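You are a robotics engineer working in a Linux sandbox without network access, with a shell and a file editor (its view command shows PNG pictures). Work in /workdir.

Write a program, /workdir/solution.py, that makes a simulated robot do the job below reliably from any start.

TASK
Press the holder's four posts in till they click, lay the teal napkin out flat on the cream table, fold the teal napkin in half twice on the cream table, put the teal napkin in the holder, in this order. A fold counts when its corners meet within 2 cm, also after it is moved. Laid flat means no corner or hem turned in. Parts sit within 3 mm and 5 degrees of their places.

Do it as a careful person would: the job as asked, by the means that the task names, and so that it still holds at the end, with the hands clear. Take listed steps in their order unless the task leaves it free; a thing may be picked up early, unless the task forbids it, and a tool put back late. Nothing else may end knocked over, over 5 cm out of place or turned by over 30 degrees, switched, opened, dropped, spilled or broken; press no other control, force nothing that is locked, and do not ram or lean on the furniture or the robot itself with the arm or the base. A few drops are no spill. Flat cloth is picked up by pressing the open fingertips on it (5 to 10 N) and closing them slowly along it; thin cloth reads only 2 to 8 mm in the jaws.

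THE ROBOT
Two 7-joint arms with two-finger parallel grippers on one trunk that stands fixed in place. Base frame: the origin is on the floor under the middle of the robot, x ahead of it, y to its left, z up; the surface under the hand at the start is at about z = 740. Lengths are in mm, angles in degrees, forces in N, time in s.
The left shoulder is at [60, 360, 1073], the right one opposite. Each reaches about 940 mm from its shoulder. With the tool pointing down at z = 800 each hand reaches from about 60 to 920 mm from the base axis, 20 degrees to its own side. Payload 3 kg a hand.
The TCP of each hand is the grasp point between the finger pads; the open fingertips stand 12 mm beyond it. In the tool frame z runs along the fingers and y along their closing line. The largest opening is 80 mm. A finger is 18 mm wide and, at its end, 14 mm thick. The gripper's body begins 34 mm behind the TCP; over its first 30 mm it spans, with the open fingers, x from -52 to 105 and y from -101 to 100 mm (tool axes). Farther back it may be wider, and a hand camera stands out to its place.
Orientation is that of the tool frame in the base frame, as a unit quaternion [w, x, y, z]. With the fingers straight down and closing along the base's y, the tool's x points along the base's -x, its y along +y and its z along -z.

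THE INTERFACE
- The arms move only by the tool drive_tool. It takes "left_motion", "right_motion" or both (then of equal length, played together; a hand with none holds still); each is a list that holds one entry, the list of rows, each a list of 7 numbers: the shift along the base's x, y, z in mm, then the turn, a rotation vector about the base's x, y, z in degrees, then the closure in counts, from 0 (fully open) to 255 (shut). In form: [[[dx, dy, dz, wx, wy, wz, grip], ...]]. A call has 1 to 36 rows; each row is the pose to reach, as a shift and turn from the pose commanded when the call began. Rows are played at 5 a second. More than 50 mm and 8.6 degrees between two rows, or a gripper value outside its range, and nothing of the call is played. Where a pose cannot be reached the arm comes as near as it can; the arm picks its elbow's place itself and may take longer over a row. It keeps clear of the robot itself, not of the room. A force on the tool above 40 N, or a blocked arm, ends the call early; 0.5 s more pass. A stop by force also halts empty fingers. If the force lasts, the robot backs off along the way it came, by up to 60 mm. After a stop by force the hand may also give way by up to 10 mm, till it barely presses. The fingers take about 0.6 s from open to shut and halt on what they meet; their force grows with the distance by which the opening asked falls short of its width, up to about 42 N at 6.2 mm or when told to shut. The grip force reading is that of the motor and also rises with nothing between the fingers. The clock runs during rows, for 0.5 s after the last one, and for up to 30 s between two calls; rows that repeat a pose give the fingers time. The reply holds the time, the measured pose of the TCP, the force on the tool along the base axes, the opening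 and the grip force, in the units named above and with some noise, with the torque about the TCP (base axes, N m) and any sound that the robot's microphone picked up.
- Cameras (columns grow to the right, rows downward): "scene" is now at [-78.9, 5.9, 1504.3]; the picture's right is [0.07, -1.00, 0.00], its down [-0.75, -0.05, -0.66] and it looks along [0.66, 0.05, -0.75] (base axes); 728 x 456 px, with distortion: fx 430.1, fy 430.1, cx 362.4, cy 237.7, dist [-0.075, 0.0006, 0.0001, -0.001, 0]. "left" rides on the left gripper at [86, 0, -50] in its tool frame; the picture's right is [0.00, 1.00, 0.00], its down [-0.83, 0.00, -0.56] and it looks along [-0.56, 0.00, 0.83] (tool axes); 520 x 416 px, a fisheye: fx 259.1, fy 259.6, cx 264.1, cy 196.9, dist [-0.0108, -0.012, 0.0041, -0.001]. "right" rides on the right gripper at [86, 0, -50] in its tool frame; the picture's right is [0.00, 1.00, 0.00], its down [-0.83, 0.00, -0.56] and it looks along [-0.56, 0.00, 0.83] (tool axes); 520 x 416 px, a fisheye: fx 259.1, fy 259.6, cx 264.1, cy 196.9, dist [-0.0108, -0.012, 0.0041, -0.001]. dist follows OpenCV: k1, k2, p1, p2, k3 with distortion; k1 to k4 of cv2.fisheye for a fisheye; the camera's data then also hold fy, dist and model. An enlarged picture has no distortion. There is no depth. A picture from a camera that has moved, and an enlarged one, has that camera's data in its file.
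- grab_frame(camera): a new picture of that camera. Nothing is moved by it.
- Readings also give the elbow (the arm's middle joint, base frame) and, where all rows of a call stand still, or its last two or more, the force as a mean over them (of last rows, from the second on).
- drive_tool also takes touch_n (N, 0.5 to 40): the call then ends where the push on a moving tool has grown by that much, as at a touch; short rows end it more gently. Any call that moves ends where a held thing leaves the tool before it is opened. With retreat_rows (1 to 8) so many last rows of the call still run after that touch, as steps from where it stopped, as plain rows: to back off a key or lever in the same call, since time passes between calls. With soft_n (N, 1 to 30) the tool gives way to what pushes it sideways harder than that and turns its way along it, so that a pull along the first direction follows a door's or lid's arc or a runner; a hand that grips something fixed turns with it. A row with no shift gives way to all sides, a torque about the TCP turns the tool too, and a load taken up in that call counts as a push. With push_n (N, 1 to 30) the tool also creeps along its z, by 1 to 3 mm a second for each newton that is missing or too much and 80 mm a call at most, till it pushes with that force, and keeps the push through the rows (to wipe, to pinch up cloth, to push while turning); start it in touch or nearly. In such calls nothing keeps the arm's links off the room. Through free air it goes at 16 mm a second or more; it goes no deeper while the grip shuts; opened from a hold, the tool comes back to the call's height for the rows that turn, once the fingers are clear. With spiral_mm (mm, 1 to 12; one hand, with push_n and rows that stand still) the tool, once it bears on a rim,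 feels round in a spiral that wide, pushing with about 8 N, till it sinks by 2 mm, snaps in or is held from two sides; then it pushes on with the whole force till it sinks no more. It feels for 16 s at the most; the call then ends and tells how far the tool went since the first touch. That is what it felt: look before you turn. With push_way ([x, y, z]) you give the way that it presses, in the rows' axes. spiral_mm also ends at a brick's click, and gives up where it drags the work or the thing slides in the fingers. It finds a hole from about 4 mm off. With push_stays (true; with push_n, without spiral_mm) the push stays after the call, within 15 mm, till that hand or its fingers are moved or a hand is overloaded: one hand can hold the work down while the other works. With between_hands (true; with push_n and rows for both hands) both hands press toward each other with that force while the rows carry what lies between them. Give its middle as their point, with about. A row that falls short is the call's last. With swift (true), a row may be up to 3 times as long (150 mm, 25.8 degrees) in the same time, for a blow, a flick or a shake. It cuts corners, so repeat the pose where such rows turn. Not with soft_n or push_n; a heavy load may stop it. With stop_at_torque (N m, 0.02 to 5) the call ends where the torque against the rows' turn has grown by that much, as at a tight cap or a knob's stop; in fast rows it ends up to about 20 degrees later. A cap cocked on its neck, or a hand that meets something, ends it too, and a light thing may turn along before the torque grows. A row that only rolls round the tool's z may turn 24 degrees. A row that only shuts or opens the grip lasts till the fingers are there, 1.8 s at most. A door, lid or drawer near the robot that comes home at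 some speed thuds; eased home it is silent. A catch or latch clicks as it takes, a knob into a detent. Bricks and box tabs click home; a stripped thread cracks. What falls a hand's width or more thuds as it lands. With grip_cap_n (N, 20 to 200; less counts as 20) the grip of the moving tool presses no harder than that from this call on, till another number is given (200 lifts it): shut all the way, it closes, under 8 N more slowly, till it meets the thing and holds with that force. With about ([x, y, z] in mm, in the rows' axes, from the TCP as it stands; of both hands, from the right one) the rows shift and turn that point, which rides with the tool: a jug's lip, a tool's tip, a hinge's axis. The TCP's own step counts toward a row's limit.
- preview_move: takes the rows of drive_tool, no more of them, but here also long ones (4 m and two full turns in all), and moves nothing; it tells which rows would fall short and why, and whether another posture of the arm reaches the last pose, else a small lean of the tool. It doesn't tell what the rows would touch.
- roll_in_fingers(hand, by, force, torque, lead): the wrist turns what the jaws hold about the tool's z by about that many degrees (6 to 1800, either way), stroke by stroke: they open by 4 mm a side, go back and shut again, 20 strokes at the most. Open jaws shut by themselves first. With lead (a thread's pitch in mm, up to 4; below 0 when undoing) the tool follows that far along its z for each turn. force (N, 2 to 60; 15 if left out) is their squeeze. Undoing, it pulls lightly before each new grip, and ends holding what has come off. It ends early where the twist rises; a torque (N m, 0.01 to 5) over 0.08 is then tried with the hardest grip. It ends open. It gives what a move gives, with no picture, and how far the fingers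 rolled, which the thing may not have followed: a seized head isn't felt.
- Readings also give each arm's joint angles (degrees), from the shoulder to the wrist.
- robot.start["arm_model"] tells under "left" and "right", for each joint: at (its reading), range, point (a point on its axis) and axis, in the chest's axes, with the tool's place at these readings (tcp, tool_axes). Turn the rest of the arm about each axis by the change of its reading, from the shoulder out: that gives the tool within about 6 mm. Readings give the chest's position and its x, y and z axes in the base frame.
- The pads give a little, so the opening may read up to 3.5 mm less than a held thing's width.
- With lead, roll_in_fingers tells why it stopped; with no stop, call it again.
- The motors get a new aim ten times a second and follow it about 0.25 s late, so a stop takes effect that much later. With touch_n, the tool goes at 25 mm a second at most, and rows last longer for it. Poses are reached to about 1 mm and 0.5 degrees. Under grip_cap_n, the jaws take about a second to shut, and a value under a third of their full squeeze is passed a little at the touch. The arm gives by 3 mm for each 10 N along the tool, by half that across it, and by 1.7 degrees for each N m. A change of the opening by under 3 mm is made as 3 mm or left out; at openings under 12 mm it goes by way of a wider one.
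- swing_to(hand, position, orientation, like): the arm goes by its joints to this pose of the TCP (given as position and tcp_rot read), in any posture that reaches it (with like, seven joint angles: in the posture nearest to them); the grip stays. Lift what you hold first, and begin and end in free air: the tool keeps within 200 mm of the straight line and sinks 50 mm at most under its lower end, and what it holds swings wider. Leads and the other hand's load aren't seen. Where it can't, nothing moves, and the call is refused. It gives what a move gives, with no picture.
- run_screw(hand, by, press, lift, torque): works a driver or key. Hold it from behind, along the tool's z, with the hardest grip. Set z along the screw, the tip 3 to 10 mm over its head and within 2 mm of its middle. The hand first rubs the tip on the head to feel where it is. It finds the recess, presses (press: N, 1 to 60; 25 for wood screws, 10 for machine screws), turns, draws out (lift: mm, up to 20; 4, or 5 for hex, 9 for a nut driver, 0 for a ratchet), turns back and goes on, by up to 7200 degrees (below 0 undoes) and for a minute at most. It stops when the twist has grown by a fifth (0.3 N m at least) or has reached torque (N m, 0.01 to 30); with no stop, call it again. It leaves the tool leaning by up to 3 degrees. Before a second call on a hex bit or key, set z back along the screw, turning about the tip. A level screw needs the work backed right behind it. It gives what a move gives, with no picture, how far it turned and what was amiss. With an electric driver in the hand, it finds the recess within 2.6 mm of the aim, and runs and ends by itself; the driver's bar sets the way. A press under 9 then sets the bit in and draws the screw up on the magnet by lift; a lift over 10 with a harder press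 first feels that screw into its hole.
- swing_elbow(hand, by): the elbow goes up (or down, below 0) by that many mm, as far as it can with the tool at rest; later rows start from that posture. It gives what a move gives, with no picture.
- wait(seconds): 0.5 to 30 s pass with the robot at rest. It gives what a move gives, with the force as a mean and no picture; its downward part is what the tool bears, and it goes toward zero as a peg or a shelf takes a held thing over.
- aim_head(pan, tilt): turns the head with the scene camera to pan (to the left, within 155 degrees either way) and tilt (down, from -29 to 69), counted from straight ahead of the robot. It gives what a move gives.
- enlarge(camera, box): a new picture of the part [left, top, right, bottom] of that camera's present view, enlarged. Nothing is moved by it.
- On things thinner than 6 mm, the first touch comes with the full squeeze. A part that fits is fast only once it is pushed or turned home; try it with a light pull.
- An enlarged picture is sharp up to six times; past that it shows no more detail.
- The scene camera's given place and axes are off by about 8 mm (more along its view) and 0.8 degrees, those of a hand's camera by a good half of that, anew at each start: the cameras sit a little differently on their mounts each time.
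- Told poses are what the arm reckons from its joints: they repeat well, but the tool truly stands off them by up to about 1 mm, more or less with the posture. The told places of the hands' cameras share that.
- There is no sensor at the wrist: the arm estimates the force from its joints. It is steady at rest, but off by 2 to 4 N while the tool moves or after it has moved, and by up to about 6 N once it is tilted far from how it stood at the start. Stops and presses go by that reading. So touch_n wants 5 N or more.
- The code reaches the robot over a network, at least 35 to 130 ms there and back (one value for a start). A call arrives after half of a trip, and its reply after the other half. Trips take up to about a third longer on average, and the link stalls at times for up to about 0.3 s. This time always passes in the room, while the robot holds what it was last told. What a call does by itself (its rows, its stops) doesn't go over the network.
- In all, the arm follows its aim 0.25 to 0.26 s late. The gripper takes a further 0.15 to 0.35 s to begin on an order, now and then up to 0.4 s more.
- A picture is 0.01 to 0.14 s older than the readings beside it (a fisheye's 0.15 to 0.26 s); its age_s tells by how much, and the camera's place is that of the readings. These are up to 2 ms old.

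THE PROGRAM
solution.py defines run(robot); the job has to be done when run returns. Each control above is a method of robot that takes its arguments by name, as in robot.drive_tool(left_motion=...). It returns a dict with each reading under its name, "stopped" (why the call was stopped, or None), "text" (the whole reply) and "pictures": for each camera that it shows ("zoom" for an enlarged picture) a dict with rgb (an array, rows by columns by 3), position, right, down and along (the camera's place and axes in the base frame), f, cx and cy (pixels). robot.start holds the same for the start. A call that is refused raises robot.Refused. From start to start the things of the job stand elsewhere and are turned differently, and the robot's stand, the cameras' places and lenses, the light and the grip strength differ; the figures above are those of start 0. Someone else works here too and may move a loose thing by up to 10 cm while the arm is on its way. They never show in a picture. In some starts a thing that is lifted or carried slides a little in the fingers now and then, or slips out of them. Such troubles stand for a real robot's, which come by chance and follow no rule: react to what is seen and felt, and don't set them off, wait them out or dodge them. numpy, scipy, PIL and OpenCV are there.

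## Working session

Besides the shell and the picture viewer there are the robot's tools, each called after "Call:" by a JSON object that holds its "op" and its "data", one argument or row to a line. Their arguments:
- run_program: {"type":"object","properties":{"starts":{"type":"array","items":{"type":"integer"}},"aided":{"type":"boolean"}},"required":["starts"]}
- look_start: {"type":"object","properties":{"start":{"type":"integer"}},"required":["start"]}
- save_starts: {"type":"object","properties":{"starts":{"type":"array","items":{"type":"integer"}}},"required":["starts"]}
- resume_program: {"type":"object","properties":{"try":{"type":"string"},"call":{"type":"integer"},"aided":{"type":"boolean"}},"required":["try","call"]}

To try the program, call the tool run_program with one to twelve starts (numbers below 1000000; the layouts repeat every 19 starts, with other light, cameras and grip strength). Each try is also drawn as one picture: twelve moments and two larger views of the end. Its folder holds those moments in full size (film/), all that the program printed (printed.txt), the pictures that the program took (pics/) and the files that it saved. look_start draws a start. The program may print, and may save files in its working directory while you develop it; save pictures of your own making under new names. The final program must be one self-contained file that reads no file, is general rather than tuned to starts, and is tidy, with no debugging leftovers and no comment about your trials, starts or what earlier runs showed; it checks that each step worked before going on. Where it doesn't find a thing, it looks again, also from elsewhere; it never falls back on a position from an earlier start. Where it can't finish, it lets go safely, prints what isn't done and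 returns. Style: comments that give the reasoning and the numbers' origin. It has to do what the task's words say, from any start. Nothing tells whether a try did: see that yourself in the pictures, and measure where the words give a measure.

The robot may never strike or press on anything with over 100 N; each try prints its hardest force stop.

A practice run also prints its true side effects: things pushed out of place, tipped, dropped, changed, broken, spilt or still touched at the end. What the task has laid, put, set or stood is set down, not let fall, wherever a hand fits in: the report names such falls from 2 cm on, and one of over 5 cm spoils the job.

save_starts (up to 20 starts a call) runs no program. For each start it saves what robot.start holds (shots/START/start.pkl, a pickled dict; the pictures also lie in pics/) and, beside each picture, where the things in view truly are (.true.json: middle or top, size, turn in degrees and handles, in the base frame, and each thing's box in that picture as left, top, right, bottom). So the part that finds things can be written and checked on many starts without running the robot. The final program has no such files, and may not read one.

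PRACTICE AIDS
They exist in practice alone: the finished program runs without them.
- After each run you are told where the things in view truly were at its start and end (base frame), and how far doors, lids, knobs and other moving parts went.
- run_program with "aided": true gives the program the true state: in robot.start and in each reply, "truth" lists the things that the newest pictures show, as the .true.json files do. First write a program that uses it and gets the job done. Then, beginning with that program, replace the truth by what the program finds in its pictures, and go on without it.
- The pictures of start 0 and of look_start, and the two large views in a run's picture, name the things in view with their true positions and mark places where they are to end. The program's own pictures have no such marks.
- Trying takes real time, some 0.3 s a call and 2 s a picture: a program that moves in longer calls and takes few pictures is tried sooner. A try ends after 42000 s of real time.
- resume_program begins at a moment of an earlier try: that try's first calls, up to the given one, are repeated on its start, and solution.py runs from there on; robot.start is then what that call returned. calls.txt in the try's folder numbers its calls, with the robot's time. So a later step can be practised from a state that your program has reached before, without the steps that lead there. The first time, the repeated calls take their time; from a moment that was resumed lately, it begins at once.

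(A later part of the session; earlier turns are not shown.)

```bash
cd /workdir && for s in 0 2 4 6 10 11 17; do /tmp/fd.sh 052_start$s; done; python /tmp/sg.py 052_start{0,2,4,6,10,11,17}
```

```text
== 052_start0
 c -1.5 -3.6  | stop: stopped in row 7 left hand: the held thing left the tool; the commanded pose is now the measured one {'left': -93 lean 0.4 -0.3 'right': 87 lean 0.1 0.1} | pinch -93 87 F 9.8 7.6 w 2.2 2.4 | hang 1.9 2.4 961 
 c 1.3 2.8  | pinch -90 90 F 9.5 9.5 w 1.9 2.2 | hang 1.9 2.2 968 hems 368 22 367 24 z 793 810 792 774 |SEE fold_first 585. 105. 42. 368 189 fill 0.912 hems 377 27 371 40 z 741 741 741 742
 c 0.8 1.9  | pinch -48 132 F 8. 8.9 w 2.6 2.9 | hang 2.4 2.9 974 hems 47 40 26 4 z 788 779 795 791 |SEE fold_second 590. 162. -0. 208 191 fill 0.884 hems 41 44 7 9 z 741 741 741 741
 c -1.6 -1.9  | pinch -90 90 F 8.5 9.3 w 1.9 1.9 | hang 1.9 1.9 960 hems 366 13 369 19 z 790 793 788 773 |SEE fold_first 597. 106. 42. 377 185 fill 0.935 hems 370 17 376 18 z 742 747 741 741
 c 3.6 0.2  | pinch -48 132 F 9.1 10.1 w 2.9 2.4 | hang 2.9 2.4 974 hems 18 21 18 17 z 789 796 775 773 |SEE fold_second 588. 160. 0. 198 185 fill 0.912 hems 12 20 3 25 z 742 750 743 743
 c -1.0 -2.3  | pinch -93 87 F 8.5 8.3 w 2.4 1.9 | hang 2.4 1.9 960 hems 41 349 25 358 z 789 788 788 776 |SEE fold_first 597. 110. 39. 377 184 fill 0.905 hems 19 372 25 370 z 741 741 742 750
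 c -0.8 -2.2  | pinch -91 89 F 8.1 8.1 w 2.4 1.9 | hang 2.4 1.9 959 hems 28 365 18 362 z 792 795 788 778 |SEE fold_first 599. 115. 40. 377 184 fill 0.902 hems 14 373 20 370 z 741 741 741 745
== 052_start2
== 052_start4
== 052_start6
 c -2.7 -7.4  | pinch -92 88 F 6.9 9.8 w 2.1 2.1 | hang 2.1 2.1 963 hems 370 19 360 55 z 793 779 773 780 |SEE fold_first 585. 119. 39. 379 188 fill 0.904 hems 371 12 377 10 z 742 742 741 741
 c 5.3 -0.5  | pinch -51 129 F 7.8 9.1 w 8.1 2.4 | hang 7.8 2.4 974 hems 20 108 22 112 z 779 794 729 734 |SEE fold_second 562. 142. 7. 260 181 fill 0.746 hems 9 125 26 144 z 741 741 741 741
 c 1.9 5.2  | pinch -90 90 F 10.8 8. w 2.1 2.4 | hang 2.1 2.4 959 hems 366 20 370 20 z 790 796 790 775 |SEE fold_first 571. 111. 41. 376 182 fill 0.921 hems 375 14 372 27 z 741 741 741 741
 c -0.7 -2.1  | pinch -89 91 F 8.1 9. w 2.1 2.1 | hang 2.1 2.1 959 hems 359 22 366 15 z 793 778 788 794 |SEE fold_first 578. 111. 39. 374 179 fill 0.918 hems 365 22 375 10 z 741 741 741 742
 c 3.7 0.9  | pinch -92 88 F 10. 8.8 w 2.1 2.1 | hang 2.1 2.1 960 hems 23 366 18 368 z 778 779 789 781 |SEE fold_first 578. 113. 41. 374 182 fill 0.923 hems 19 368 13 375 z 741 743 742 741
 c -2.9 -0.4  | pinch -91 89 F 8.9 8.2 w 11.1 2.1 | hang 2.4 2.1 961 hems 15 367 30 366 z 789 791 776 804 |SEE fold_first 588. 110. 40. 368 187 fill 0.926 hems 8 374 26 372 z 741 741 743 741
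 c 3.6 2.8  | pinch -50 130 F 9.1 7.6 w 3.0 2.7 | hang 3.0 2.7 973 hems 32 28 22 44 z 794 774 791 793 |SEE fold_second 588. 161. -1. 198 189 fill 0.905 hems 19 23 13 11 z 742 741 741 741
== 052_start10
 c -0.6 -3.0  | pinch -90 90 F 9.5 7.8 w 2.0 2.0 | hang 2.0 2.0 958 hems 364 28 371 38 z 792 783 790 760 |SEE fold_first 580. 67. 39. 384 193 fill 0.88 hems 370 32 361 38 z 741 755 741 741
 c -4.0 -3.5  | pinch -92 88 F 8.3 7.7 w 2.0 2.2 | hang 2.0 2.2 956 hems 362 18 374 23 z 794 796 788 773 |SEE fold_first 581. 60. 41. 377 189 fill 0.905 hems 364 20 379 26 z 749 751 741 741
== 052_start11
 c -0.6 2.0  | pinch -90 90 F 9. 9.9 w 2.0 2.0 | hang 2.0 2.0 960 hems 29 367 28 372 z 790 778 790 773 |SEE fold_first 648. 52. 39. 383 186 fill 0.926 hems 25 372 30 374 z 741 741 744 745
 c -11.8 0.0  | pinch -51 129 F 9.6 8.7 w 3.0 2.8 | hang 3.0 2.8 972 hems 17 85 65 12 z 791 808 751 788 |SEE fold_second 582. 157. -1. 225 207 fill 0.795 hems 19 85 69 7 z 741 741 741 741
 c 1.0 -6.8 'BORDER WRONG' | pinch -95 85 F 7.7 7.9 w 2.0 2.0 | hang 2.0 2.0 960 hems 365 34 361 24 z 784 772 792 797 |SEE fold_first 644. 55. 40. 382 190 fill 0.904 hems 357 29 362 20 z 744 741 747 742
 c -3.1 1.3  | pinch -89 91 F 9.5 8.9 w 2.0 2.5 | hang 2.0 2.5 961 hems 360 20 371 25 z 792 779 774 776 |SEE fold_first 649. 57. 39. 374 189 fill 0.928 hems 366 22 378 20 z 748 742 741 741
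 c -3.4 3.1  | pinch -51 129 F 11.3 9.8 w 3.0 3.0 | hang 3.0 3.0 973 hems 21 25 16 24 z 794 797 772 774 |SEE fold_second 592. 154. 1. 205 179 fill 0.881 hems 12 25 5 23 z 753 743 741 741
== 052_start17
 c 8.6 5.3 'BORDER WRONG' | pinch -91 89 F 9.7 7.4 w 2.0 2.0 | hang 2.0 2.0 960 hems 372 31 364 31 z 763 759 788 791 |SEE fold_first 650. 61. 36. 369 202 fill 0.937 hems 373 32 369 36 z 741 744 741 741
 c -1.3 1.0  | pinch -89 91 F 8.9 8.2 w 2.0 2.0 | hang 2.0 2.0 959 hems 372 10 363 24 z 793 777 774 779 |SEE fold_first 645. 60. 41. 370 187 fill 0.926 hems 378 11 368 24 z 741 741 741 741
 c -13.1 -10.0 'BORDER WRONG' | pinch -49 131 F 9.5 8.9 w 2.6 2.6 | hang 2.6 2.6 972 hems 25 16 8 29 z 772 793 793 791 |SEE fold_second 595. 158. 1. 200 194 fill 0.906 hems 29 12 9 35 z 741 743 743 742
 c -0.6 -1.1  | pinch -90 90 F 7.6 9.6 w 2.3 2.0 | hang 2.3 2.0 959 hems 22 367 12 373 z 787 774 793 789 |SEE fold_first 648. 58. 39. 372 183 fill 0.931 hems 20 372 9 377 z 741 741 741 741
 c 4.3 -2.9  | pinch -51 129 F 10.2 6.5 w 3.0 3.0 | hang 2.6 3.0 973 hems 26 25 16 24 z 783 800 789 789 |SEE fold_second 598. 161. 2. 194 187 fill 0.912 hems 23 6 17 13 z 741 741 741 741
 c 2.9 -0.5  | pinch -91 89 F 10.8 8.6 w 2.3 2.3 | hang 2.3 2.3 960 hems 31 371 20 371 z 788 774 793 790 |SEE fold_first 650. 59. 40. 375 182 fill 0.919 hems 17 377 16 372 z 741 741 741 741
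 c 4.8 -4.6  | pinch -50 130 F 8.9 8.1 w 4.0 4.0 | hang 4.0 4.0 971 hems 31 32 19 33 z 772 792 788 790 |SEE fold_second 594. 160. 2. 198 192 fill 0.88 hems 29 10 18 23 z 741 741 741 741
 c -4.4 -1.4  | pinch -89 91 F 8.8 8.6 w 2.3 2.3 | hang 2.3 2.3 964 hems 362 36 368 30 z 795 775 790 787 |SEE fold_first 648. 48. 41. 371 186 fill 0.93 hems 367 24 374 13 z 741 741 741 742
 c -8.1 -0.7  | pinch -49 131 F 10.8 10.5 w 3.0 2.6 | hang 3.0 2.6 973 hems 13 25 8 29 z 794 791 771 774 |SEE fold_second 592. 163. 3. 207 184 fill 0.891 hems 5 22 10 27 z 743 741 741 751
0 6 flat shear [-8, -3] -> along -9 -12 diag 524 516 far [3 2]
0 16 flat shear [3, 0] -> along 11 6 diag 523 521 far [0 1]
0 33 flat shear [-6, -6] -> along -4 -11 diag 525 516 far [3 2]
0 42 flat shear [-5, -4] -> along -17 -20 diag 527 521 far [1 2]
0 52 flat shear [-3, -7] -> along -11 -14 diag 523 516 far [1 2]
6 27 flat shear [-8, -13] -> along -6 -12 diag 527 513 far [3 2]
6 46 flat shear [7, 16] -> along 16 13 diag 525 508 far [0 1]
6 58 flat shear [0, -8] -> along -9 -19 diag 519 513 far [3 2]
6 83 flat shear [-8, -10] -> along -12 -19 diag 525 512 far [3 0]
6 98 flat shear [4, 9] -> along -4 -7 diag 524 515 far [2 1]
10 38 flat shear [-4, -7] -> along -37 -28 diag 525 517 far [3 2]
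10 69 flat shear [5, -5] -> along -2 -17 diag 517 516 far [3 2]
11 17 flat shear [5, 8] -> along 21 23 diag 526 517 far [2 1]
11 31 flat shear [-21, -9] -> along -23 -18 diag 519 498 far [1 0]
11 43 flat shear [13, 8] -> along 22 10 diag 526 511 far [2 3]
17 7 flat shear [-8, -4] -> along -8 -4 diag 525 517 far [3 2]
17 26 flat shear [7, 3] -> along 21 10 diag 526 519 far [0 1]
17 44 flat shear [1, -5] -> along -9 -14 diag 525 522 far [3 0]
17 64 flat shear [-16, -4] -> along -16 -12 diag 528 514 far [3 0]
17 88 flat shear [8, 7] -> along 18 11 diag 525 515 far [2 3]
```

```bash
cd /workdir && cat > /tmp/hv.py <<'E'
import sys,pickle,cv2,numpy as np
# usage: hv.py tag cols x0,y0,x1,y1 scale run[:i..j] ...
tag,cols=sys.argv[1],int(sys.argv[2]); x0,y0,x1,y1=map(int,sys.argv[3].split(',')); sc=float(sys.argv[4]); out=[]
for a in sys.argv[5:]:
    run,_,sel=a.partition(':')
    D=[d for d in pickle.load(open(f'/workdir/runs/{run}/seen.pkl','rb')) if d['tag']==tag]
    idx=range(len(D)) if not sel else [i for s in sel.split(',') for i in (range(int(s.split('..')[0]),min(len(D),int(s.split('..')[1])+1)) if '..' in s else [int(s)])]
    for i in idx:
        d=D[i]; im=d['picture']['rgb'][y0:y1,x0:x1,::-1]; im=cv2.resize(im,None,fx=sc,fy=sc,interpolation=cv2.INTER_AREA if sc<1 else cv2.INTER_CUBIC)
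        im=np.clip(255*(im/255.)**.6,0,255).astype(np.uint8)
        cv2.putText(im,f"{run.split('start')[1]}:{i} {d['camera'][0]}",(3,13),0,.45,(0,0,255),1); out.append(im)
while len(out)%cols: out.append(out[0]*0)
cv2.imwrite('/workdir/v/a.png',np.vstack([np.hstack(out[k:k+cols]) for k in range(0,len(out),cols)]))
E
python /tmp/hv.py hang 4 90,40,440,400 0.9 052_start0:2..3 052_start6:0..1 052_start17:0..1 052_start11:0..1; python - <<'E'
import pickle
D=pickle.load(open('/workdir/runs/052_start0/seen.pkl','rb'))
print(D[5]['truth'])
E
ls runs/033_start9/pics; cat runs/033_start9/calls.txt | tail -42 | cut -c1-100
```

```text
{'name': 'teal napkin', 'centre': [714.0, 150.0, 746.0], 'corners': [[774.0, -69.0, 741.0], [809.0, 227.0, 751.0], [741.0, 369.0, 741.0], [489.0, 110.0, 741.0]], 'top_z': 773.0, 'own_corners': [[489.0, 110.0, 741.0], [804.0, -66.0, 741.0], [708.0, 265.0, 741.0], [741.0, 369.0, 741.0]], 'lies_open': 0.62}
510_zoom.json
510_zoom.png
518_left.json
518_left.png
519_right.json
519_right.png
521_scene.json
521_scene.png
528_scene.json
528_scene.png
529_zoom.json
529_zoom.png
536_left.json
536_left.png
537_right.json
537_right.png
539_scene.json
539_scene.png
546_scene.json
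546_scene.png
547_zoom.json
547_zoom.png
447 778.9 s drive_tool
448 781.0 s swing_to
449 782.9 s swing_to
450 783.0 s grab_frame
451 783.0 s enlarge
452 786.9 s drive_tool
453 788.4 s drive_tool
454 789.8 s drive_tool
455 791.4 s drive_tool
456 793.0 s drive_tool
457 801.6 s drive_tool
458 802.6 s drive_tool
459 802.6 s grab_frame
460 802.7 s grab_frame
461 808.9 s drive_tool
462 809.0 s grab_frame
463 813.6 s drive_tool
464 815.8 s drive_tool
465 817.2 s drive_tool
466 818.8 s drive_tool
467 822.3 s swing_to
468 824.4 s swing_to
469 824.5 s grab_frame
470 824.6 s enlarge
471 829.7 s drive_tool
472 831.3 s drive_tool
473 832.7 s drive_tool
474 834.3 s drive_tool
475 840.1 s drive_tool
476 841.1 s drive_tool
477 841.1 s grab_frame
478 841.3 s grab_frame
479 846.9 s drive_tool
480 847.0 s grab_frame
481 851.9 s drive_tool
482 854.0 s drive_tool
483 855.5 s drive_tool
484 857.0 s drive_tool
485 859.7 s swing_to
486 862.9 s swing_to
487 863.0 s grab_frame
488 863.1 s enlarge
```

View /workdir/v/a.png

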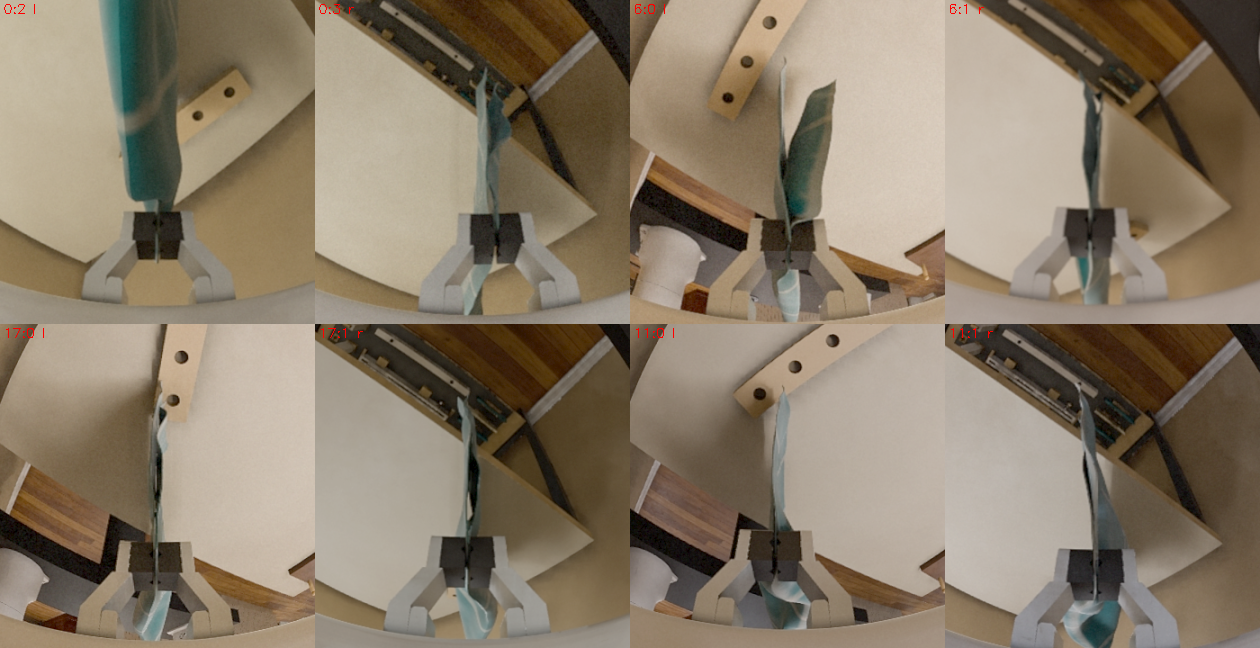

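```bash
cd /workdir && cat src/z20.py | cut -c1-220; cat runs/053_start0/log.txt | cut -c1-250; for s in 0 6 17; do /tmp/np.sh 052_start$s | head -24; done
```

```text
def look(n,hand):
    n.rig.look(hand); return corners(n.rig)
def nudge(n,hand,top,low,move,depth,inset=25,jaws=0.0):
    room,rig=n.room,n.rig; C=look(n,hand); T,B=C[top,:2],C[low,:2]
    mid=C[:,:2].mean(0); o=n.o; inward=unit(-(o.side(angle_of(T-mid)-0)[0])+np.array(n.cre))
    p=T+inset*inward; pose=room.pose_at(hand,at(p,TOUCH_Z+20))
    room.travel(hand,pose,opening=jaws,rest=1); room.settle(hand,pose)
    e=B-T if move is None else np.array(move,float)
    rig.go({hand:pose.at_height(TOUCH_Z+depth)},speed=20,rest=2); F=rig.force(hand)
    rig.go({hand:pose.at_height(TOUCH_Z+depth).moved(at(e,0))},speed=15,rest=1); z=rig.pose(hand).p[2]-TOUCH_Z
    rig.go({hand:rig.pose(hand).moved(20*UP)},speed=40); rig.go({hand:rig.pose(hand).at_height(TRAVEL_Z)},rest=1)
    D=look(n,hand)
    log('N',hand,'depth',depth,'z %.1f F %.1f'%(z,F[2]),'e',e.round(),'top',(D[top]-C[top]).round(),'low',(D[low]-C[low]).round(),'gap',(D[low]-D[top])[:2].round(),'others',[(D[k]-C[k])[:2].round().tolist() for k in rang
def run(robot):
    room=Room(robot); restore(room); rig=room.rig; n=Napkin(room); n.o=n.see('x')
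    n.cre=n.o.side(-50)[0]
    C=corners(rig); pairs={}
    for top in (0,1):
        low=min((2,3),key=lambda k:dist(C[k],C[top])); pairs['left' if C[top,1]>C[:,1].mean() else 'right']=(top,low)
    for hand in HANDS:
        room.park([OTHER[hand]]); room.travel(hand,room.pose_at(hand,at(C[pairs[hand][0]],TRAVEL_Z)),rest=1)
        for depth in (3.0,1.5,0.0):
            nudge(n,hand,*pairs[hand],None,depth)
        a=left_of(n.cre)
        for depth,move in ((1.5,12*a),(1.5,-12*a),(1.5,12*n.cre),(1.5,-12*n.cre)):
            nudge(n,hand,*pairs[hand],move,depth)
        n.see('x')
SEE x [591. 110.  40.] 376 186 fill 0.897 cell 0.0 area 63 C 3 | open 0.49 top 765 hems 373 13 376 18 diag 385 364 z [741 745 741 741] t 924
N left depth 3.0 z 2.7 F 2.3 e [-17.   6.] top [-10.   2.   2.] low [-8.  1.  0.] gap [-15.   5.] others [[0.0, 0.0], [0.0, 0.0]]
N left depth 1.5 z 2.0 F 6.9 e [-15.   5.] top [-16.   5.   0.] low [-16.   4.   0.] gap [-15.   4.] others [[0.0, 0.0], [0.0, 0.0]]
N left depth 0.0 z 2.0 F 6.7 e [-15.   4.] top [-16.   5.  -2.] low [-15.   4.   0.] gap [-14.   3.] others [[-1.0, -4.0], [-1.0, -5.0]]
N left depth 1.5 z 2.3 F 2.7 e [9. 8.] top [10.  6.  0.] low [9. 7. 0.] gap [-15.   4.] others [[-1.0, -3.0], [0.0, -2.0]]
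N left depth 1.5 z 2.2 F 5.5 e [-9. -8.] top [-4. -2.  1.] low [-3. -3.  0.] gap [-14.   3.] others [[0.0, 0.0], [0.0, 0.0]]
N left depth 1.5 z 2.2 F 4.2 e [ 8. -9.] top [ 8. -4. -1.] low [ 8. -3.  0.] gap [-14.   4.] others [[0.0, 1.0], [0.0, 0.0]]
N left depth 1.5 z 2.0 F 7.2 e [-8.  9.] top [-8. 10.  0.] low [-9.  9.  0.] gap [-15.   3.] others [[0.0, -2.0], [0.0, -2.0]]
SEE x [586. 118.  48.] 370 186 fill 0.914 cell 0.0 area 63 C 3 | open 0.49 top 764 hems 369 13 373 15 diag 381 361 z [741 745 741 741] t 1005
N right depth 3.0 z 3.3 F 0.1 e [-9. -8.] top [ 0. -1.  0.] low [0. 0. 0.] gap [-9. -7.] others [[0.0, 0.0], [0.0, 0.0]]
N right depth 1.5 z 2.1 F 1.5 e [-9. -7.] top [-9. -7.  1.] low [-9. -8.  0.] gap [-9. -8.] others [[-6.0, -3.0], [-6.0, -3.0]]
N right depth 0.0 z 2.1 F 3.0 e [-9. -8.] top [-7. -7. -1.] low [-7. -7.  0.] gap [-9. -8.] others [[-11.0, -5.0], [-10.0, -4.0]]
N right depth 1.5 z 2.0 F 0.5 e [9. 8.] top [ 5.  5. -2.] low [5. 5. 0.] gap [-9. -8.] others [[0.0, 0.0], [0.0, 0.0]]
N right depth 1.5 z 2.1 F 3.5 e [-9. -8.] top [-9. -7.  2.] low [-9. -7.  0.] gap [-9. -8.] others [[-4.0, -1.0], [-4.0, -2.0]]
N right depth 1.5 z 2.3 F 2.4 e [ 8. -9.] top [  7. -10.   0.] low [ 6. -9.  0.] gap [-10.  -7.] others [[-3.0, -1.0], [-4.0, -1.0]]
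N right depth 1.5 z 2.2 F 2.2 e [-8.  9.] top [-7. 10.  0.] low [-7. 10.  0.] gap [-10.  -7.] others [[0.0, 0.0], [0.0, 0.0]]
SEE x [564. 106.  50.] 372 186 fill 0.92 cell 0.0 area 63 C 3 | open 0.49 top 764 hems 371 13 375 15 diag 383 364 z [741 745 741 741] t 1083
== 052_start0

  lane 0.2 t+ 0.62 t- F! 0.9 B0.9 h+ F! 0.98 B0.99 FLAT L! fold_first[373/13/376/18] m23 again[370/35/376/34] m30 again[368/39/377/55] m35 
  lane 0.56 t- F! 0.52 t+ F! 0.58 t- F! 0.96 B0.96 h+ F! 0.98 B0.99 FLAT fold_first[377/27/371/40] m17 again[378/42/369/5] m13 again[368/54/366/4] m11 fold_second[41/44/7/9] m37 again[28/134/21/105] m100 m100 
  lane 0.31 t+ F! 0.57 t- L! F! 0.76 B0.77 t+ F! 0.82 B0.82 h- F! 0.79 B0.82 t- F! 0.94 B0.94 h+ F! 0.98 B0.99 FLAT fold_first[370/17/376/18] m10 m10 fold_second[12/20/3/25] m17 again[13/123/68/114] m103 m103 
  lane 0.29 t+ F! 0.56 t- F! 0.83 B0.84 h+ F! 0.98 B0.99 FLAT fold_first[19/372/25/370] m20 again[14/374/28/369] m18 again[13/370/36/369] m19 
  lane 0.48 t- F! 0.48 t+ L! F! 0.43 t- F! 0.94 B0.94 h+ F! 0.97 B0.98 FLAT fold_first[14/373/20/370] m21 again[30/375/24/368] m21 again[42/373/28/368] m21 
== 052_start6

  lane 0.18 t+ 1 0.33 t- F! 0.6 t+ F! 0.93 B0.94 t- F! 0.92 B0.92 h- F! FLIP 0.85 B0.85 t+ F! 0.96 B0.96 h- F! 0.97 B0.98 h+ F! F! FLIP 0.84 B0.84 t- F! 0.93 B0.93 h- F! FLIP 0.84 B0.84 t+ F! 0.97 B0.97 h- F! 0.97 B0.99 h+ F! FLIP 0.86 B0.86 h- F! 0.97 B0.99 FLAT fold_first[371/12/377/10] m20 again[371/20/376/31] m11 m11 fold_second[9/125/26/144] m139 m139 
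  lane 0.28 t+ 1 0.37 t+ L! F! 0.43 t- F! 0.54 t+ F! F! F! F! 0.91 B0.92 t- F! 0.86 B0.86 h- F! FLIP 0.84 B0.84 t+ F! 0.89 B0.89 h- F! 0.97 B0.98 h+ F! 0.97 B0.98 FLAT fold_first[375/14/372/27] m14 again[375/40/372/33] m22 again[374/40/368/26] m25 
  lane 0.52 t+ F! 0.55 t- 0.54 t- F! 0.59 t+ F! 0.6 t- F! 0.92 B0.92 h+ F! 0.97 B0.97 FLAT fold_first[365/22/375/10] m17 again[366/46/375/57] m34 again[363/52/376/75] m56 
  lane 0.54 t- F! 0.53 t+ F! F! 0.72 B0.73 t- F! 0.71 t+ F! 0.72 B0.76 t- F! 0.72 t+ F! 0.77 B0.79 h- F! 0.75 B0.8 t+ F! 0.8 B0.82 h- F! 0.82 B0.85 t+ F! 0.83 B0.84 h- F! 0.98 B0.99 h+ F! 0.97 B0.99 FLAT fold_first[19/368/13/375] m13 again[24/367/22/374] m12 again[29/367/38/374] m21 
  lane 0.52 t+ F! 0.49 t- F! 0.95 B0.95 t+ F! 0.87 B0.87 t- F! 0.93 B0.93 h- F! FLIP 0.83 B0.84 h+ F! 0.98 B0.98 FLAT fold_first[8/374/26/372] m12 m12 fold_second[19/23/13/11] m20 L! again[165/41/132/10] m76 m76 
== 052_start17

  lane 0.2 t+ L! F! 0.56 t- F! 0.72 t+ F! 0.96 B0.96 h- F! 0.96 F! B0.97 FLAT fold_first[373/32/369/36] m29 NOCREASE again[373/32/369/36] m29 NOCREASE again[373/32/369/36] m29 
  lane 0.54 t- F! 0.52 t- F! 0.82 B0.82 t+ F! 0.95 B0.95 t- F! 0.79 B0.8 t+ F! 0.97 B0.97 h- F! 0.98 B0.99 h+ L! F! FLIP 0.86 B0.86 h- F! 0.97 B0.98 FLAT fold_first[378/11/368/24] m12 m12 fold_second[29/12/9/35] m22 again[51/89/41/103] m30 again[41/102/42/105] m32 
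  lane 0.28 t+ F! 0.47 t- F! 0.79 B0.79 h+ F! 0.96 B0.97 t- F! 0.93 B0.93 h- F! FLIP 0.87 B0.87 h+ F! 0.98 B0.98 h- F! 0.97 B0.98 FLAT fold_first[20/372/9/377] m10 m10 fold_second[23/6/17/13] m17 again[34/24/22/26] m34 again[154/34/113/55] m103 
  lane 0.34 t+ F! 0.51 t- L! F! 0.73 t+ L! F! 0.71 t- F! 0.79 B0.79 h+ F! 0.97 B0.97 h- F! 0.97 B0.96 h+ F! 0.99 B1.0 h- F! FLIP 0.86 B0.86 h+ F! 0.97 B0.98 FLAT fold_first[17/377/16/372] m14 NOCREASE again[17/377/16/372] m14 NOCREASE again[17/377/16/372] m14 fold_second[29/10/18/23] m30 again[33/48/31/49] m94 m94 
  lane 0.3 t- 0.4 t+ 0.54 t- 0.47 t+ F! 0.53 t- F! 0.51 t+ L! F! 0.51 t- F! 0.8 B0.82 t+ F! 0.85 B0.87 h- F! 0.91 B0.95 t+ F! 0.84 B0.84 h+ F! FLIP 0.84 B0.84 h- F! 0.98 B0.99 FLAT fold_first[367/24/374/13] m10 m10 fold_second[5/22/10/27] m35 again[3/131/17/142] m101 m101 
```

```bash
cd /workdir && ls shots | tr '\n' ' '; ls shots/0 shots/0/pics; python - <<'E'
import json,glob,numpy as np
np.set_printoptions(precision=0,suppress=True,linewidth=200)
for k in range(19):
    f=glob.glob(f'/workdir/shots/{k}/pics/*scene*.true.json')[0]; t=json.load(open(f)); t=t['things'] if isinstance(t,dict) else t
    n=[x for x in t if x['name']=='teal napkin'][0]; C=np.array(n['own_corners']); d=lambda i,j: round(np.linalg.norm(C[i]-C[j]))
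    h=[x for x in t if x['name']=='napkin holder'][0]
    print(k,C.astype(int).tolist(),n['lies_open'],n['top_z'],'|',d(0,1),d(1,2),d(2,3),d(3,0),'|',h.get('centre'))
E
cat src/dev.py
```

```text
0 1 10 11 12 13 14 15 16 17 18 2 3 4 5 6 7 8 9 shots/0:
pics
start.pkl

shots/0/pics:
000_left.json
000_left.png
000_left.true.json
000_right.json
000_right.png
000_right.true.json
000_scene.json
000_scene.png
000_scene.true.json
0 [[635, 243, 756], [653, 93, 747], [706, 264, 787], [718, 358, 741]] 0.2 816.0 | 151 183 105 143 | [604.0, -82.0, 749.0]
1 [[535, 127, 744], [669, 75, 741], [593, 183, 806], [507, 269, 741]] 0.19 807.0 | 144 147 138 145 | [653.0, -169.0, 749.0]
2 [[417, 235, 749], [541, 153, 741], [486, 258, 794], [416, 355, 741]] 0.19 805.0 | 149 130 131 120 | [452.0, -187.0, 749.0]
3 [[502, 184, 741], [620, 110, 742], [523, 212, 777], [482, 321, 741]] 0.18 805.0 | 139 145 122 138 | [489.0, -148.0, 749.0]
4 [[524, 158, 748], [614, 77, 743], [570, 203, 796], [542, 314, 743]] 0.19 805.0 | 121 144 126 157 | [570.0, -197.0, 749.0]
5 [[424, 162, 741], [468, 17, 742], [467, 158, 798], [529, 254, 741]] 0.18 815.0 | 152 152 128 140 | [602.0, -277.0, 749.0]
6 [[476, 239, 741], [591, 160, 742], [516, 258, 796], [446, 345, 741]] 0.18 805.0 | 140 135 124 110 | [557.0, -118.0, 749.0]
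7 [[411, 277, 741], [541, 198, 746], [450, 296, 812], [418, 423, 741]] 0.18 812.0 | 152 149 149 146 | [490.0, -12.0, 749.0]
8 [[470, 153, 741], [574, 43, 742], [544, 207, 798], [519, 263, 742]] 0.16 805.0 | 151 176 83 120 | [662.0, -166.0, 749.0]
9 [[520, 113, 741], [644, 35, 742], [511, 170, 769], [506, 239, 741]] 0.17 800.0 | 146 191 75 127 | [627.0, -216.0, 749.0]
10 [[531, 192, 741], [639, 83, 742], [626, 292, 747], [586, 328, 741]] 0.18 809.0 | 153 209 54 147 | [660.0, -147.0, 749.0]
11 [[565, 176, 741], [666, 65, 741], [644, 150, 794], [603, 307, 741]] 0.2 804.0 | 150 103 171 136 | [669.0, -214.0, 749.0]
12 [[481, 232, 764], [567, 114, 742], [587, 325, 754], [542, 364, 741]] 0.21 803.0 | 148 212 61 147 | [530.0, -87.0, 749.0]
13 [[589, 203, 741], [706, 115, 753], [639, 191, 812], [574, 306, 779]] 0.16 812.0 | 147 117 136 111 | [694.0, -195.0, 749.0]
14 [[388, 167, 745], [512, 99, 741], [444, 160, 820], [405, 347, 741]] 0.17 827.0 | 141 121 207 181 | [519.0, -75.0, 749.0]
15 [[474, 135, 746], [595, 81, 748], [514, 290, 769], [414, 277, 741]] 0.23 808.0 | 133 225 105 154 | [468.0, -175.0, 749.0]
16 [[387, 223, 741], [462, 109, 742], [444, 224, 805], [435, 329, 744]] 0.18 805.0 | 136 132 122 116 | [546.0, -122.0, 749.0]
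17 [[578, 132, 741], [674, 39, 742], [628, 227, 783], [602, 302, 741]] 0.2 810.0 | 134 198 90 172 | [789.0, -148.0, 749.0]
18 [[580, 145, 752], [627, 26, 741], [686, 213, 778], [682, 274, 741]] 0.21 806.0 | 128 200 71 165 | [729.0, -228.0, 749.0]
import sys,glob,json,pickle,os
sys.path.insert(0,'/workdir/src')
import numpy as np, cv2
def load_mod():
    import types
    m=types.ModuleType('sol')
    src='\n'.join(open(p).read() for p in sorted(glob.glob('/workdir/src/[a-y]_*.py')))
    open('/tmp/sol_dev.py','w').write(src)
    exec(compile(src,'/tmp/sol_dev.py','exec'),m.__dict__); m.log=lambda *a: (print(*a) if os.environ.get('V') else None)
    return m
def pic(path):
    path=path[:-4] if path.endswith('.png') else path
    p=json.load(open(path+'.json'))
    for k in ('position','right','down','along','dist'):
        if k in p: p[k]=np.array(p[k],float)
    p['rgb']=cv2.imread(path+'.png')[...,::-1].copy(); return p
def sheet(ims,cols,W=None,name='a'):
    out=[]
    for im in ims:
        im=np.asarray(im)
        if im.dtype==bool: im=im.astype(np.uint8)*255
        if im.ndim==2: im=np.dstack([im]*3)
        im=np.clip(im,0,255).astype(np.uint8)
        if W: im=cv2.resize(im,None,fx=W/im.shape[1],fy=W/im.shape[1],interpolation=cv2.INTER_AREA)
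        out.append(im)
    H=max(i.shape[0] for i in out); Wd=max(i.shape[1] for i in out)
    o=np.zeros((H*((len(out)+cols-1)//cols),Wd*cols,3),np.uint8)
    for k,im in enumerate(out): o[k//cols*H:k//cols*H+im.shape[0],k%cols*Wd:k%cols*Wd+im.shape[1]]=im
    cv2.imwrite(f'/workdir/v/{name}.png',o[...,::-1])
from layouts import layout, rect
import re
def mounts(d):
    l=[x for x in open(d+'/log.txt') if 'mounts' in x][0]
    return {c:np.array([float(v) for v in re.findall(r'-?[\d.]+',s)]) for c,s in re.findall(r"'(\w+)': array\(\[([^\]]*)\]",l)}
```

```bash
cd /workdir && python /tmp/top.py 4 330 052_start0:0 052_start6:0 052_start17:0 052_start11:0 052_start2:0 052_start3:0 052_start4:0 052_start10:0
```

```text
(no output)
```

View /workdir/v/a.png

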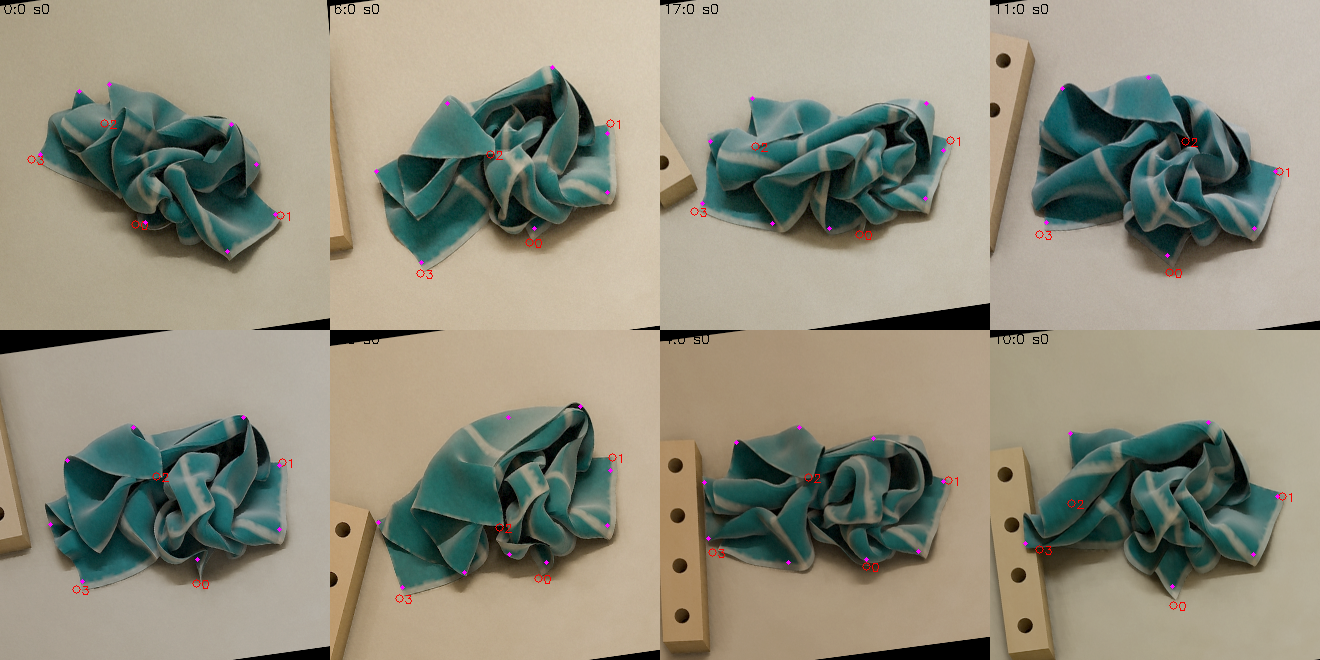

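```bash
cd /workdir && cat > /tmp/rel.py <<'E'
import sys,pickle,re,numpy as np
R=[]
for run in sys.argv[1:]:
    D=[d for d in pickle.load(open(f'/workdir/runs/{run}/seen.pkl','rb')) if d['camera']=='scene']
    i=-1; mv=None
    for l in open(f'/workdir/runs/{run}/log.txt'):
        if l.startswith('lane'): lane,near=map(float,re.findall(r'-?\d+',l)[:2])
        if l.startswith(' move'): mv=l.split()[1:3]; gap=None; flip=False
        if l.startswith('  hang') and mv: gap=float(l.split()[1]) if not l.split()[1].startswith('[') else None
        if 'flipped' in l: flip=True
        if l.startswith('SEE'):
            i+=1
            if mv and mv[0]=='hem' and gap and not flip:
                way=int(mv[1]); end=max(780,near+400) if way>0 else max(400,near+20)
                C=np.array(D[i]['truth']['own_corners']); s=np.argsort(-way*C[:,0]); H=s[:2]; T=s[2:]; H=H[np.argsort(-C[H,1])]; T=T[np.argsort(-C[T,1])]
                r=[(int(way*(C[k,0]-end)),int(sg*(C[k,1]-lane)-gap/2),int(C[k,2]-740)) for k,sg in zip(H,(1,-1))]
                t=[(int(way*(C[k,0]-end)),int(sg*(C[k,1]-lane)-gap/2),int(C[k,2]-740)) for k,sg in zip(T,(1,-1))]
                print(run[9:],i,way,int(gap),H,r,T,t,D[i]['truth']['lies_open'])
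            mv=None
E
python /tmp/rel.py 052_start{0,2,4,6,10,11,17}
```

```text
0 4 1 270 [3 2] [(22, 35, 1), (10, 38, 1)] [0 1] [(-341, 74, 1), (-357, 25, 2)] 0.98
0 14 1 281 [0 1] [(22, 39, 1), (16, 38, 1)] [3 2] [(-346, 45, 2), (-347, 43, 1)] 0.98
0 27 -1 224 [3 0] [(4, -3, 2), (26, 35, 1)] [2 1] [(-351, -38, 2), (-337, 54, 2)] 0.79
0 31 1 283 [3 2] [(7, 35, 3), (8, 38, 1)] [0 1] [(-362, 47, 1), (-359, 37, 2)] 0.98
0 40 1 284 [1 2] [(25, 28, 1), (8, 39, 1)] [0 3] [(-347, 63, 1), (-362, 23, 10)] 0.98
0 50 1 283 [1 2] [(19, 39, 1), (16, 39, 1)] [0 3] [(-349, 47, 1), (-348, 36, 4)] 0.97
2 11 -1 284 [0 3] [(15, 36, 1), (1, 18, 1)] [1 2] [(-335, 12, 1), (-351, 44, 12)] 0.98
2 23 1 283 [1 2] [(-4, 16, 1), (10, 35, 6)] [0 3] [(-356, 40, 4), (-351, 36, 1)] 0.98
2 25 -1 285 [0 3] [(10, 37, 4), (16, 29, 1)] [1 2] [(-341, 19, 1), (-345, 55, 3)] 0.96
2 31 1 267 [3 2] [(21, 37, 7), (18, 23, 2)] [0 1] [(-341, 64, 1), (-337, 31, 15)] 0.94
2 35 1 282 [0 1] [(4, 35, 1), (-2, 40, 3)] [3 2] [(-337, 41, 13), (-335, 42, 20)] 0.93
2 37 -1 283 [3 2] [(-13, 14, 1), (4, 31, 2)] [0 1] [(-335, 42, 1), (-325, 45, 5)] 0.89
4 22 1 249 [0 3] [(-6, 7, 1), (11, 43, 1)] [1 2] [(-337, 62, 11), (-354, 48, 1)] 0.93
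4 24 -1 282 [1 2] [(-5, 24, 2), (5, 38, 1)] [0 3] [(-357, -6, 1), (-363, 36, 4)] 0.89
4 26 1 253 [0 3] [(17, 4, 1), (13, 39, 1)] [1 2] [(-318, 68, 9), (-353, 40, 9)] 0.88
6 11 -1 284 [0 3] [(12, 37, 1), (10, 41, 1)] [1 2] [(-327, 21, 17), (-350, 44, 2)] 0.97
6 21 -1 287 [0 3] [(8, 37, 1), (10, 35, 1)] [1 2] [(-346, 14, 16), (-339, 58, 1)] 0.97
6 25 -1 284 [0 1] [(9, 41, 3), (9, 31, 1)] [3 2] [(-359, 32, 1), (-347, 59, 1)] 0.97
6 42 -1 284 [3 2] [(8, 33, 1), (6, 39, 1)] [0 1] [(-346, 49, 9), (-354, 25, 9)] 0.97
6 44 1 283 [0 1] [(12, 35, 1), (6, 32, 8)] [3 2] [(-356, 37, 1), (-358, 45, 1)] 0.97
6 56 1 282 [3 2] [(4, 38, 1), (13, 36, 1)] [0 1] [(-362, 31, 1), (-350, 44, 1)] 0.97
6 71 -1 252 [2 1] [(8, 29, 1), (11, 31, 2)] [3 0] [(-352, 12, 3), (-321, -83, 1)] 0.75
6 75 -1 284 [2 1] [(2, 35, 1), (-1, 12, 16)] [3 0] [(-353, 7, 3), (-321, -78, 1)] 0.82
6 79 -1 305 [2 1] [(5, 35, 1), (-4, 19, 5)] [3 0] [(-353, 24, 5), (-351, 31, 12)] 0.98
6 81 1 284 [3 0] [(12, 26, 1), (8, 36, 7)] [2 1] [(-350, 55, 2), (-355, 27, 3)] 0.97
6 96 1 286 [2 1] [(7, 36, 1), (4, 37, 1)] [3 0] [(-353, 41, 1), (-363, 45, 1)] 0.98
10 8 -1 307 [3 2] [(20, 18, 1), (3, 42, 1)] [0 1] [(-351, 32, 1), (-325, -5, 1)] 0.97
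10 10 -1 285 [3 2] [(-5, -3, 1), (8, 35, 1)] [0 1] [(-362, 45, 1), (-326, 7, 1)] 0.95
10 12 -1 253 [3 2] [(-14, 5, 13), (9, 38, 1)] [0 1] [(-363, -16, 9), (-328, 11, 1)] 0.87
10 14 -1 252 [3 2] [(-4, 4, 14), (5, 38, 1)] [0 1] [(-363, 10, 4), (-348, 16, 1)] 0.85
10 18 1 240 [3 2] [(-60, -4, 25), (-19, 44, 3)] [0 1] [(-300, 86, 1), (-311, 36, 20)] 0.8
10 22 1 295 [3 2] [(4, 33, 1), (9, 24, 9)] [0 1] [(-359, 41, 9), (-343, 18, 19)] 0.96
10 26 1 282 [0 1] [(13, 37, 1), (6, 19, 1)] [3 2] [(-359, 29, 1), (-340, 63, 12)] 0.97
10 28 -1 284 [3 2] [(-10, -7, 1), (10, 36, 3)] [0 1] [(-366, 43, 1), (-342, 28, 1)] 0.96
10 34 -1 283 [0 1] [(13, 32, 1), (23, 37, 10)] [3 2] [(-356, 16, 8), (-325, 73, 1)] 0.96
10 36 1 283 [3 2] [(3, 37, 1), (7, 37, 1)] [0 1] [(-365, 45, 1), (-355, 40, 15)] 0.99
10 57 1 267 [3 2] [(1, 37, 8), (23, 33, 4)] [0 1] [(-363, 25, 9), (-332, 59, 18)] 0.96
10 67 1 282 [3 2] [(2, 33, 1), (7, 40, 1)] [0 1] [(-341, 54, 1), (-351, 20, 13)] 0.96
10 85 1 284 [2 1] [(9, 38, 1), (2, 36, 5)] [3 0] [(-326, 9, 23), (-361, 34, 9)] 0.95
10 89 -1 285 [3 2] [(-4, 37, 1), (-1, 5, 1)] [0 1] [(-342, 51, 1), (-340, 30, 1)] 0.91
10 91 1 272 [0 1] [(23, 31, 1), (0, 18, 1)] [3 2] [(-324, 54, 0), (-356, 36, 7)] 0.94
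10 99 -1 269 [1 2] [(6, 37, 7), (5, 34, 16)] [0 3] [(-357, 31, 4), (-328, 38, 15)] 0.95
11 13 1 282 [2 1] [(8, 41, 1), (11, 29, 7)] [3 0] [(-361, 39, 1), (-356, 53, 1)] 0.98
11 15 -1 284 [3 0] [(14, 39, 1), (12, 36, 1)] [2 1] [(-354, 51, 2), (-353, 35, 8)] 0.99
11 29 1 270 [1 0] [(4, 37, 6), (14, 37, 1)] [2 3] [(-323, 78, 1), (-354, 15, 1)] 0.95
11 41 1 283 [2 3] [(6, 42, 4), (8, 34, 9)] [1 0] [(-357, 33, 1), (-358, 48, 9)] 0.98
17 5 -1 282 [0 1] [(14, 36, 1), (16, 40, 1)] [3 2] [(-353, 30, 8), (-353, 52, 1)] 0.96
17 20 -1 281 [0 1] [(14, 36, 1), (19, 40, 2)] [3 2] [(-349, 27, 8), (-345, 51, 4)] 0.98
17 24 -1 282 [3 2] [(-7, 22, 1), (5, 38, 1)] [0 1] [(-359, 56, 1), (-362, 36, 1)] 0.97
17 34 1 271 [2 1] [(14, 35, 1), (19, 33, 1)] [3 0] [(-353, 18, 10), (-335, 70, 9)] 0.96
17 40 1 282 [3 0] [(20, 35, 1), (21, 34, 1)] [2 1] [(-352, 51, 1), (-350, 43, 1)] 0.98
17 42 -1 284 [2 1] [(7, 36, 1), (5, 37, 1)] [3 0] [(-363, 42, 1), (-365, 48, 1)] 0.97
17 54 1 284 [2 1] [(15, 36, 1), (20, 21, 1)] [3 0] [(-348, 23, 5), (-342, 54, 1)] 0.97
17 56 -1 281 [3 0] [(-7, 30, 5), (11, 39, 1)] [2 1] [(-349, 56, 1), (-356, 33, 1)] 0.97
17 58 1 283 [2 1] [(18, 41, 1), (13, 32, 1)] [3 0] [(-339, 31, 22), (-356, 44, 1)] 0.99
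17 62 1 282 [3 0] [(18, 36, 1), (23, 34, 1)] [2 1] [(-349, 49, 1), (-346, 45, 1)] 0.97
17 80 -1 249 [2 3] [(24, 14, 1), (-19, 29, 14)] [1 0] [(-324, 48, 0), (-352, 51, 12)] 0.91
17 86 -1 282 [1 0] [(10, 35, 9), (8, 39, 1)] [2 3] [(-357, 53, 1), (-353, 35, 1)] 0.98
```

```bash
cd /workdir && cat > /tmp/sg.py <<'E'
import sys,pickle,glob,numpy as np
for run in sys.argv[1:]:
    D=[d for d in pickle.load(open(f'/workdir/runs/{run}/seen.pkl','rb')) if d['camera']=='scene']
    for i,d in enumerate(D):
        if d['tag']=='fold_first':
            C0=np.array(D[i-1]['truth']['own_corners'])[:,:2]; C=np.array(d['truth']['own_corners'])[:,:2]
            far=np.argsort(-C0[:,0])[:2]; near=np.argsort(-C0[:,0])[2:]
            far=far[np.argsort(-C0[far,1])]; near=near[np.argsort(-C0[near,1])]
            def fr(C):
                u=C[near[0]]-C[near[1]]+C[far[0]]-C[far[1]]; u/=np.linalg.norm(u); return u,np.array([-u[1],u[0]])
            u,out=fr(C); e=[C[f]-C[n] for f,n in zip(far,near)]
            u0,_=fr(C0); s=[round((C0[f]-C0[n])@u0) for f,n in zip(far,near)]
            n=np.linalg.norm; sg=1 if far[0]%2==0 else -1
            print(run[9:],i,'flat shear',[sg*x for x in s],'-> along',sg*round(e[0]@u),sg*round(e[1]@u),'across',round(e[0]@out),round(e[1]@out),'skew',sg*round((e[0]-e[1])@out),'diag',round(n(C0[0]-C0[2])),round(n(C0[1]-C0[3])),'far',far)
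E
python /tmp/sg.py 052_start{0,2,4,6,10,11,17}; python /tmp/top.py 5 270 052_start0:5,6,15,16,32 052_start0:33 052_start17:25,26,43,44
```

```text
0 6 flat shear [8, 3] -> along 9 12 across 16 1 skew -14 diag 524 516 far [3 2]
0 16 flat shear [3, 0] -> along 11 6 across -38 -27 skew -12 diag 523 521 far [0 1]
0 33 flat shear [6, 6] -> along 4 11 across 18 12 skew -6 diag 525 516 far [3 2]
0 42 flat shear [5, 4] -> along 17 20 across -9 -12 skew -4 diag 527 521 far [1 2]
0 52 flat shear [3, 7] -> along 11 14 across -9 -13 skew -4 diag 523 516 far [1 2]
6 27 flat shear [8, 13] -> along 6 12 across 9 1 skew -8 diag 527 513 far [3 2]
6 46 flat shear [7, 16] -> along 16 13 across -22 -5 skew -17 diag 525 508 far [0 1]
6 58 flat shear [0, 8] -> along 9 19 across -5 -11 skew -6 diag 519 513 far [3 2]
6 83 flat shear [8, 10] -> along 12 19 across 5 1 skew -3 diag 525 512 far [3 0]
6 98 flat shear [4, 9] -> along -4 -7 across 25 -4 skew 29 diag 524 515 far [2 1]
10 38 flat shear [4, 7] -> along 37 28 across 10 -8 skew -17 diag 525 517 far [3 2]
10 69 flat shear [-5, 5] -> along 2 17 across 25 5 skew -20 diag 517 516 far [3 2]
11 17 flat shear [5, 8] -> along 21 23 across -22 11 skew -32 diag 526 517 far [2 1]
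11 31 flat shear [21, 9] -> along 23 18 across 16 8 skew -8 diag 519 498 far [1 0]
11 43 flat shear [13, 8] -> along 22 10 across -2 17 skew -19 diag 526 511 far [2 3]
17 7 flat shear [8, 4] -> along 8 4 across -35 -32 skew 3 diag 525 517 far [3 2]
17 26 flat shear [7, 3] -> along 21 10 across -13 -3 skew -10 diag 526 519 far [0 1]
17 44 flat shear [-1, 5] -> along 9 14 across 0 -14 skew -14 diag 525 522 far [3 0]
17 64 flat shear [16, 4] -> along 16 12 across 1 -12 skew -12 diag 528 514 far [3 0]
17 88 flat shear [8, 7] -> along 18 11 across -16 8 skew -24 diag 525 515 far [2 3]
```

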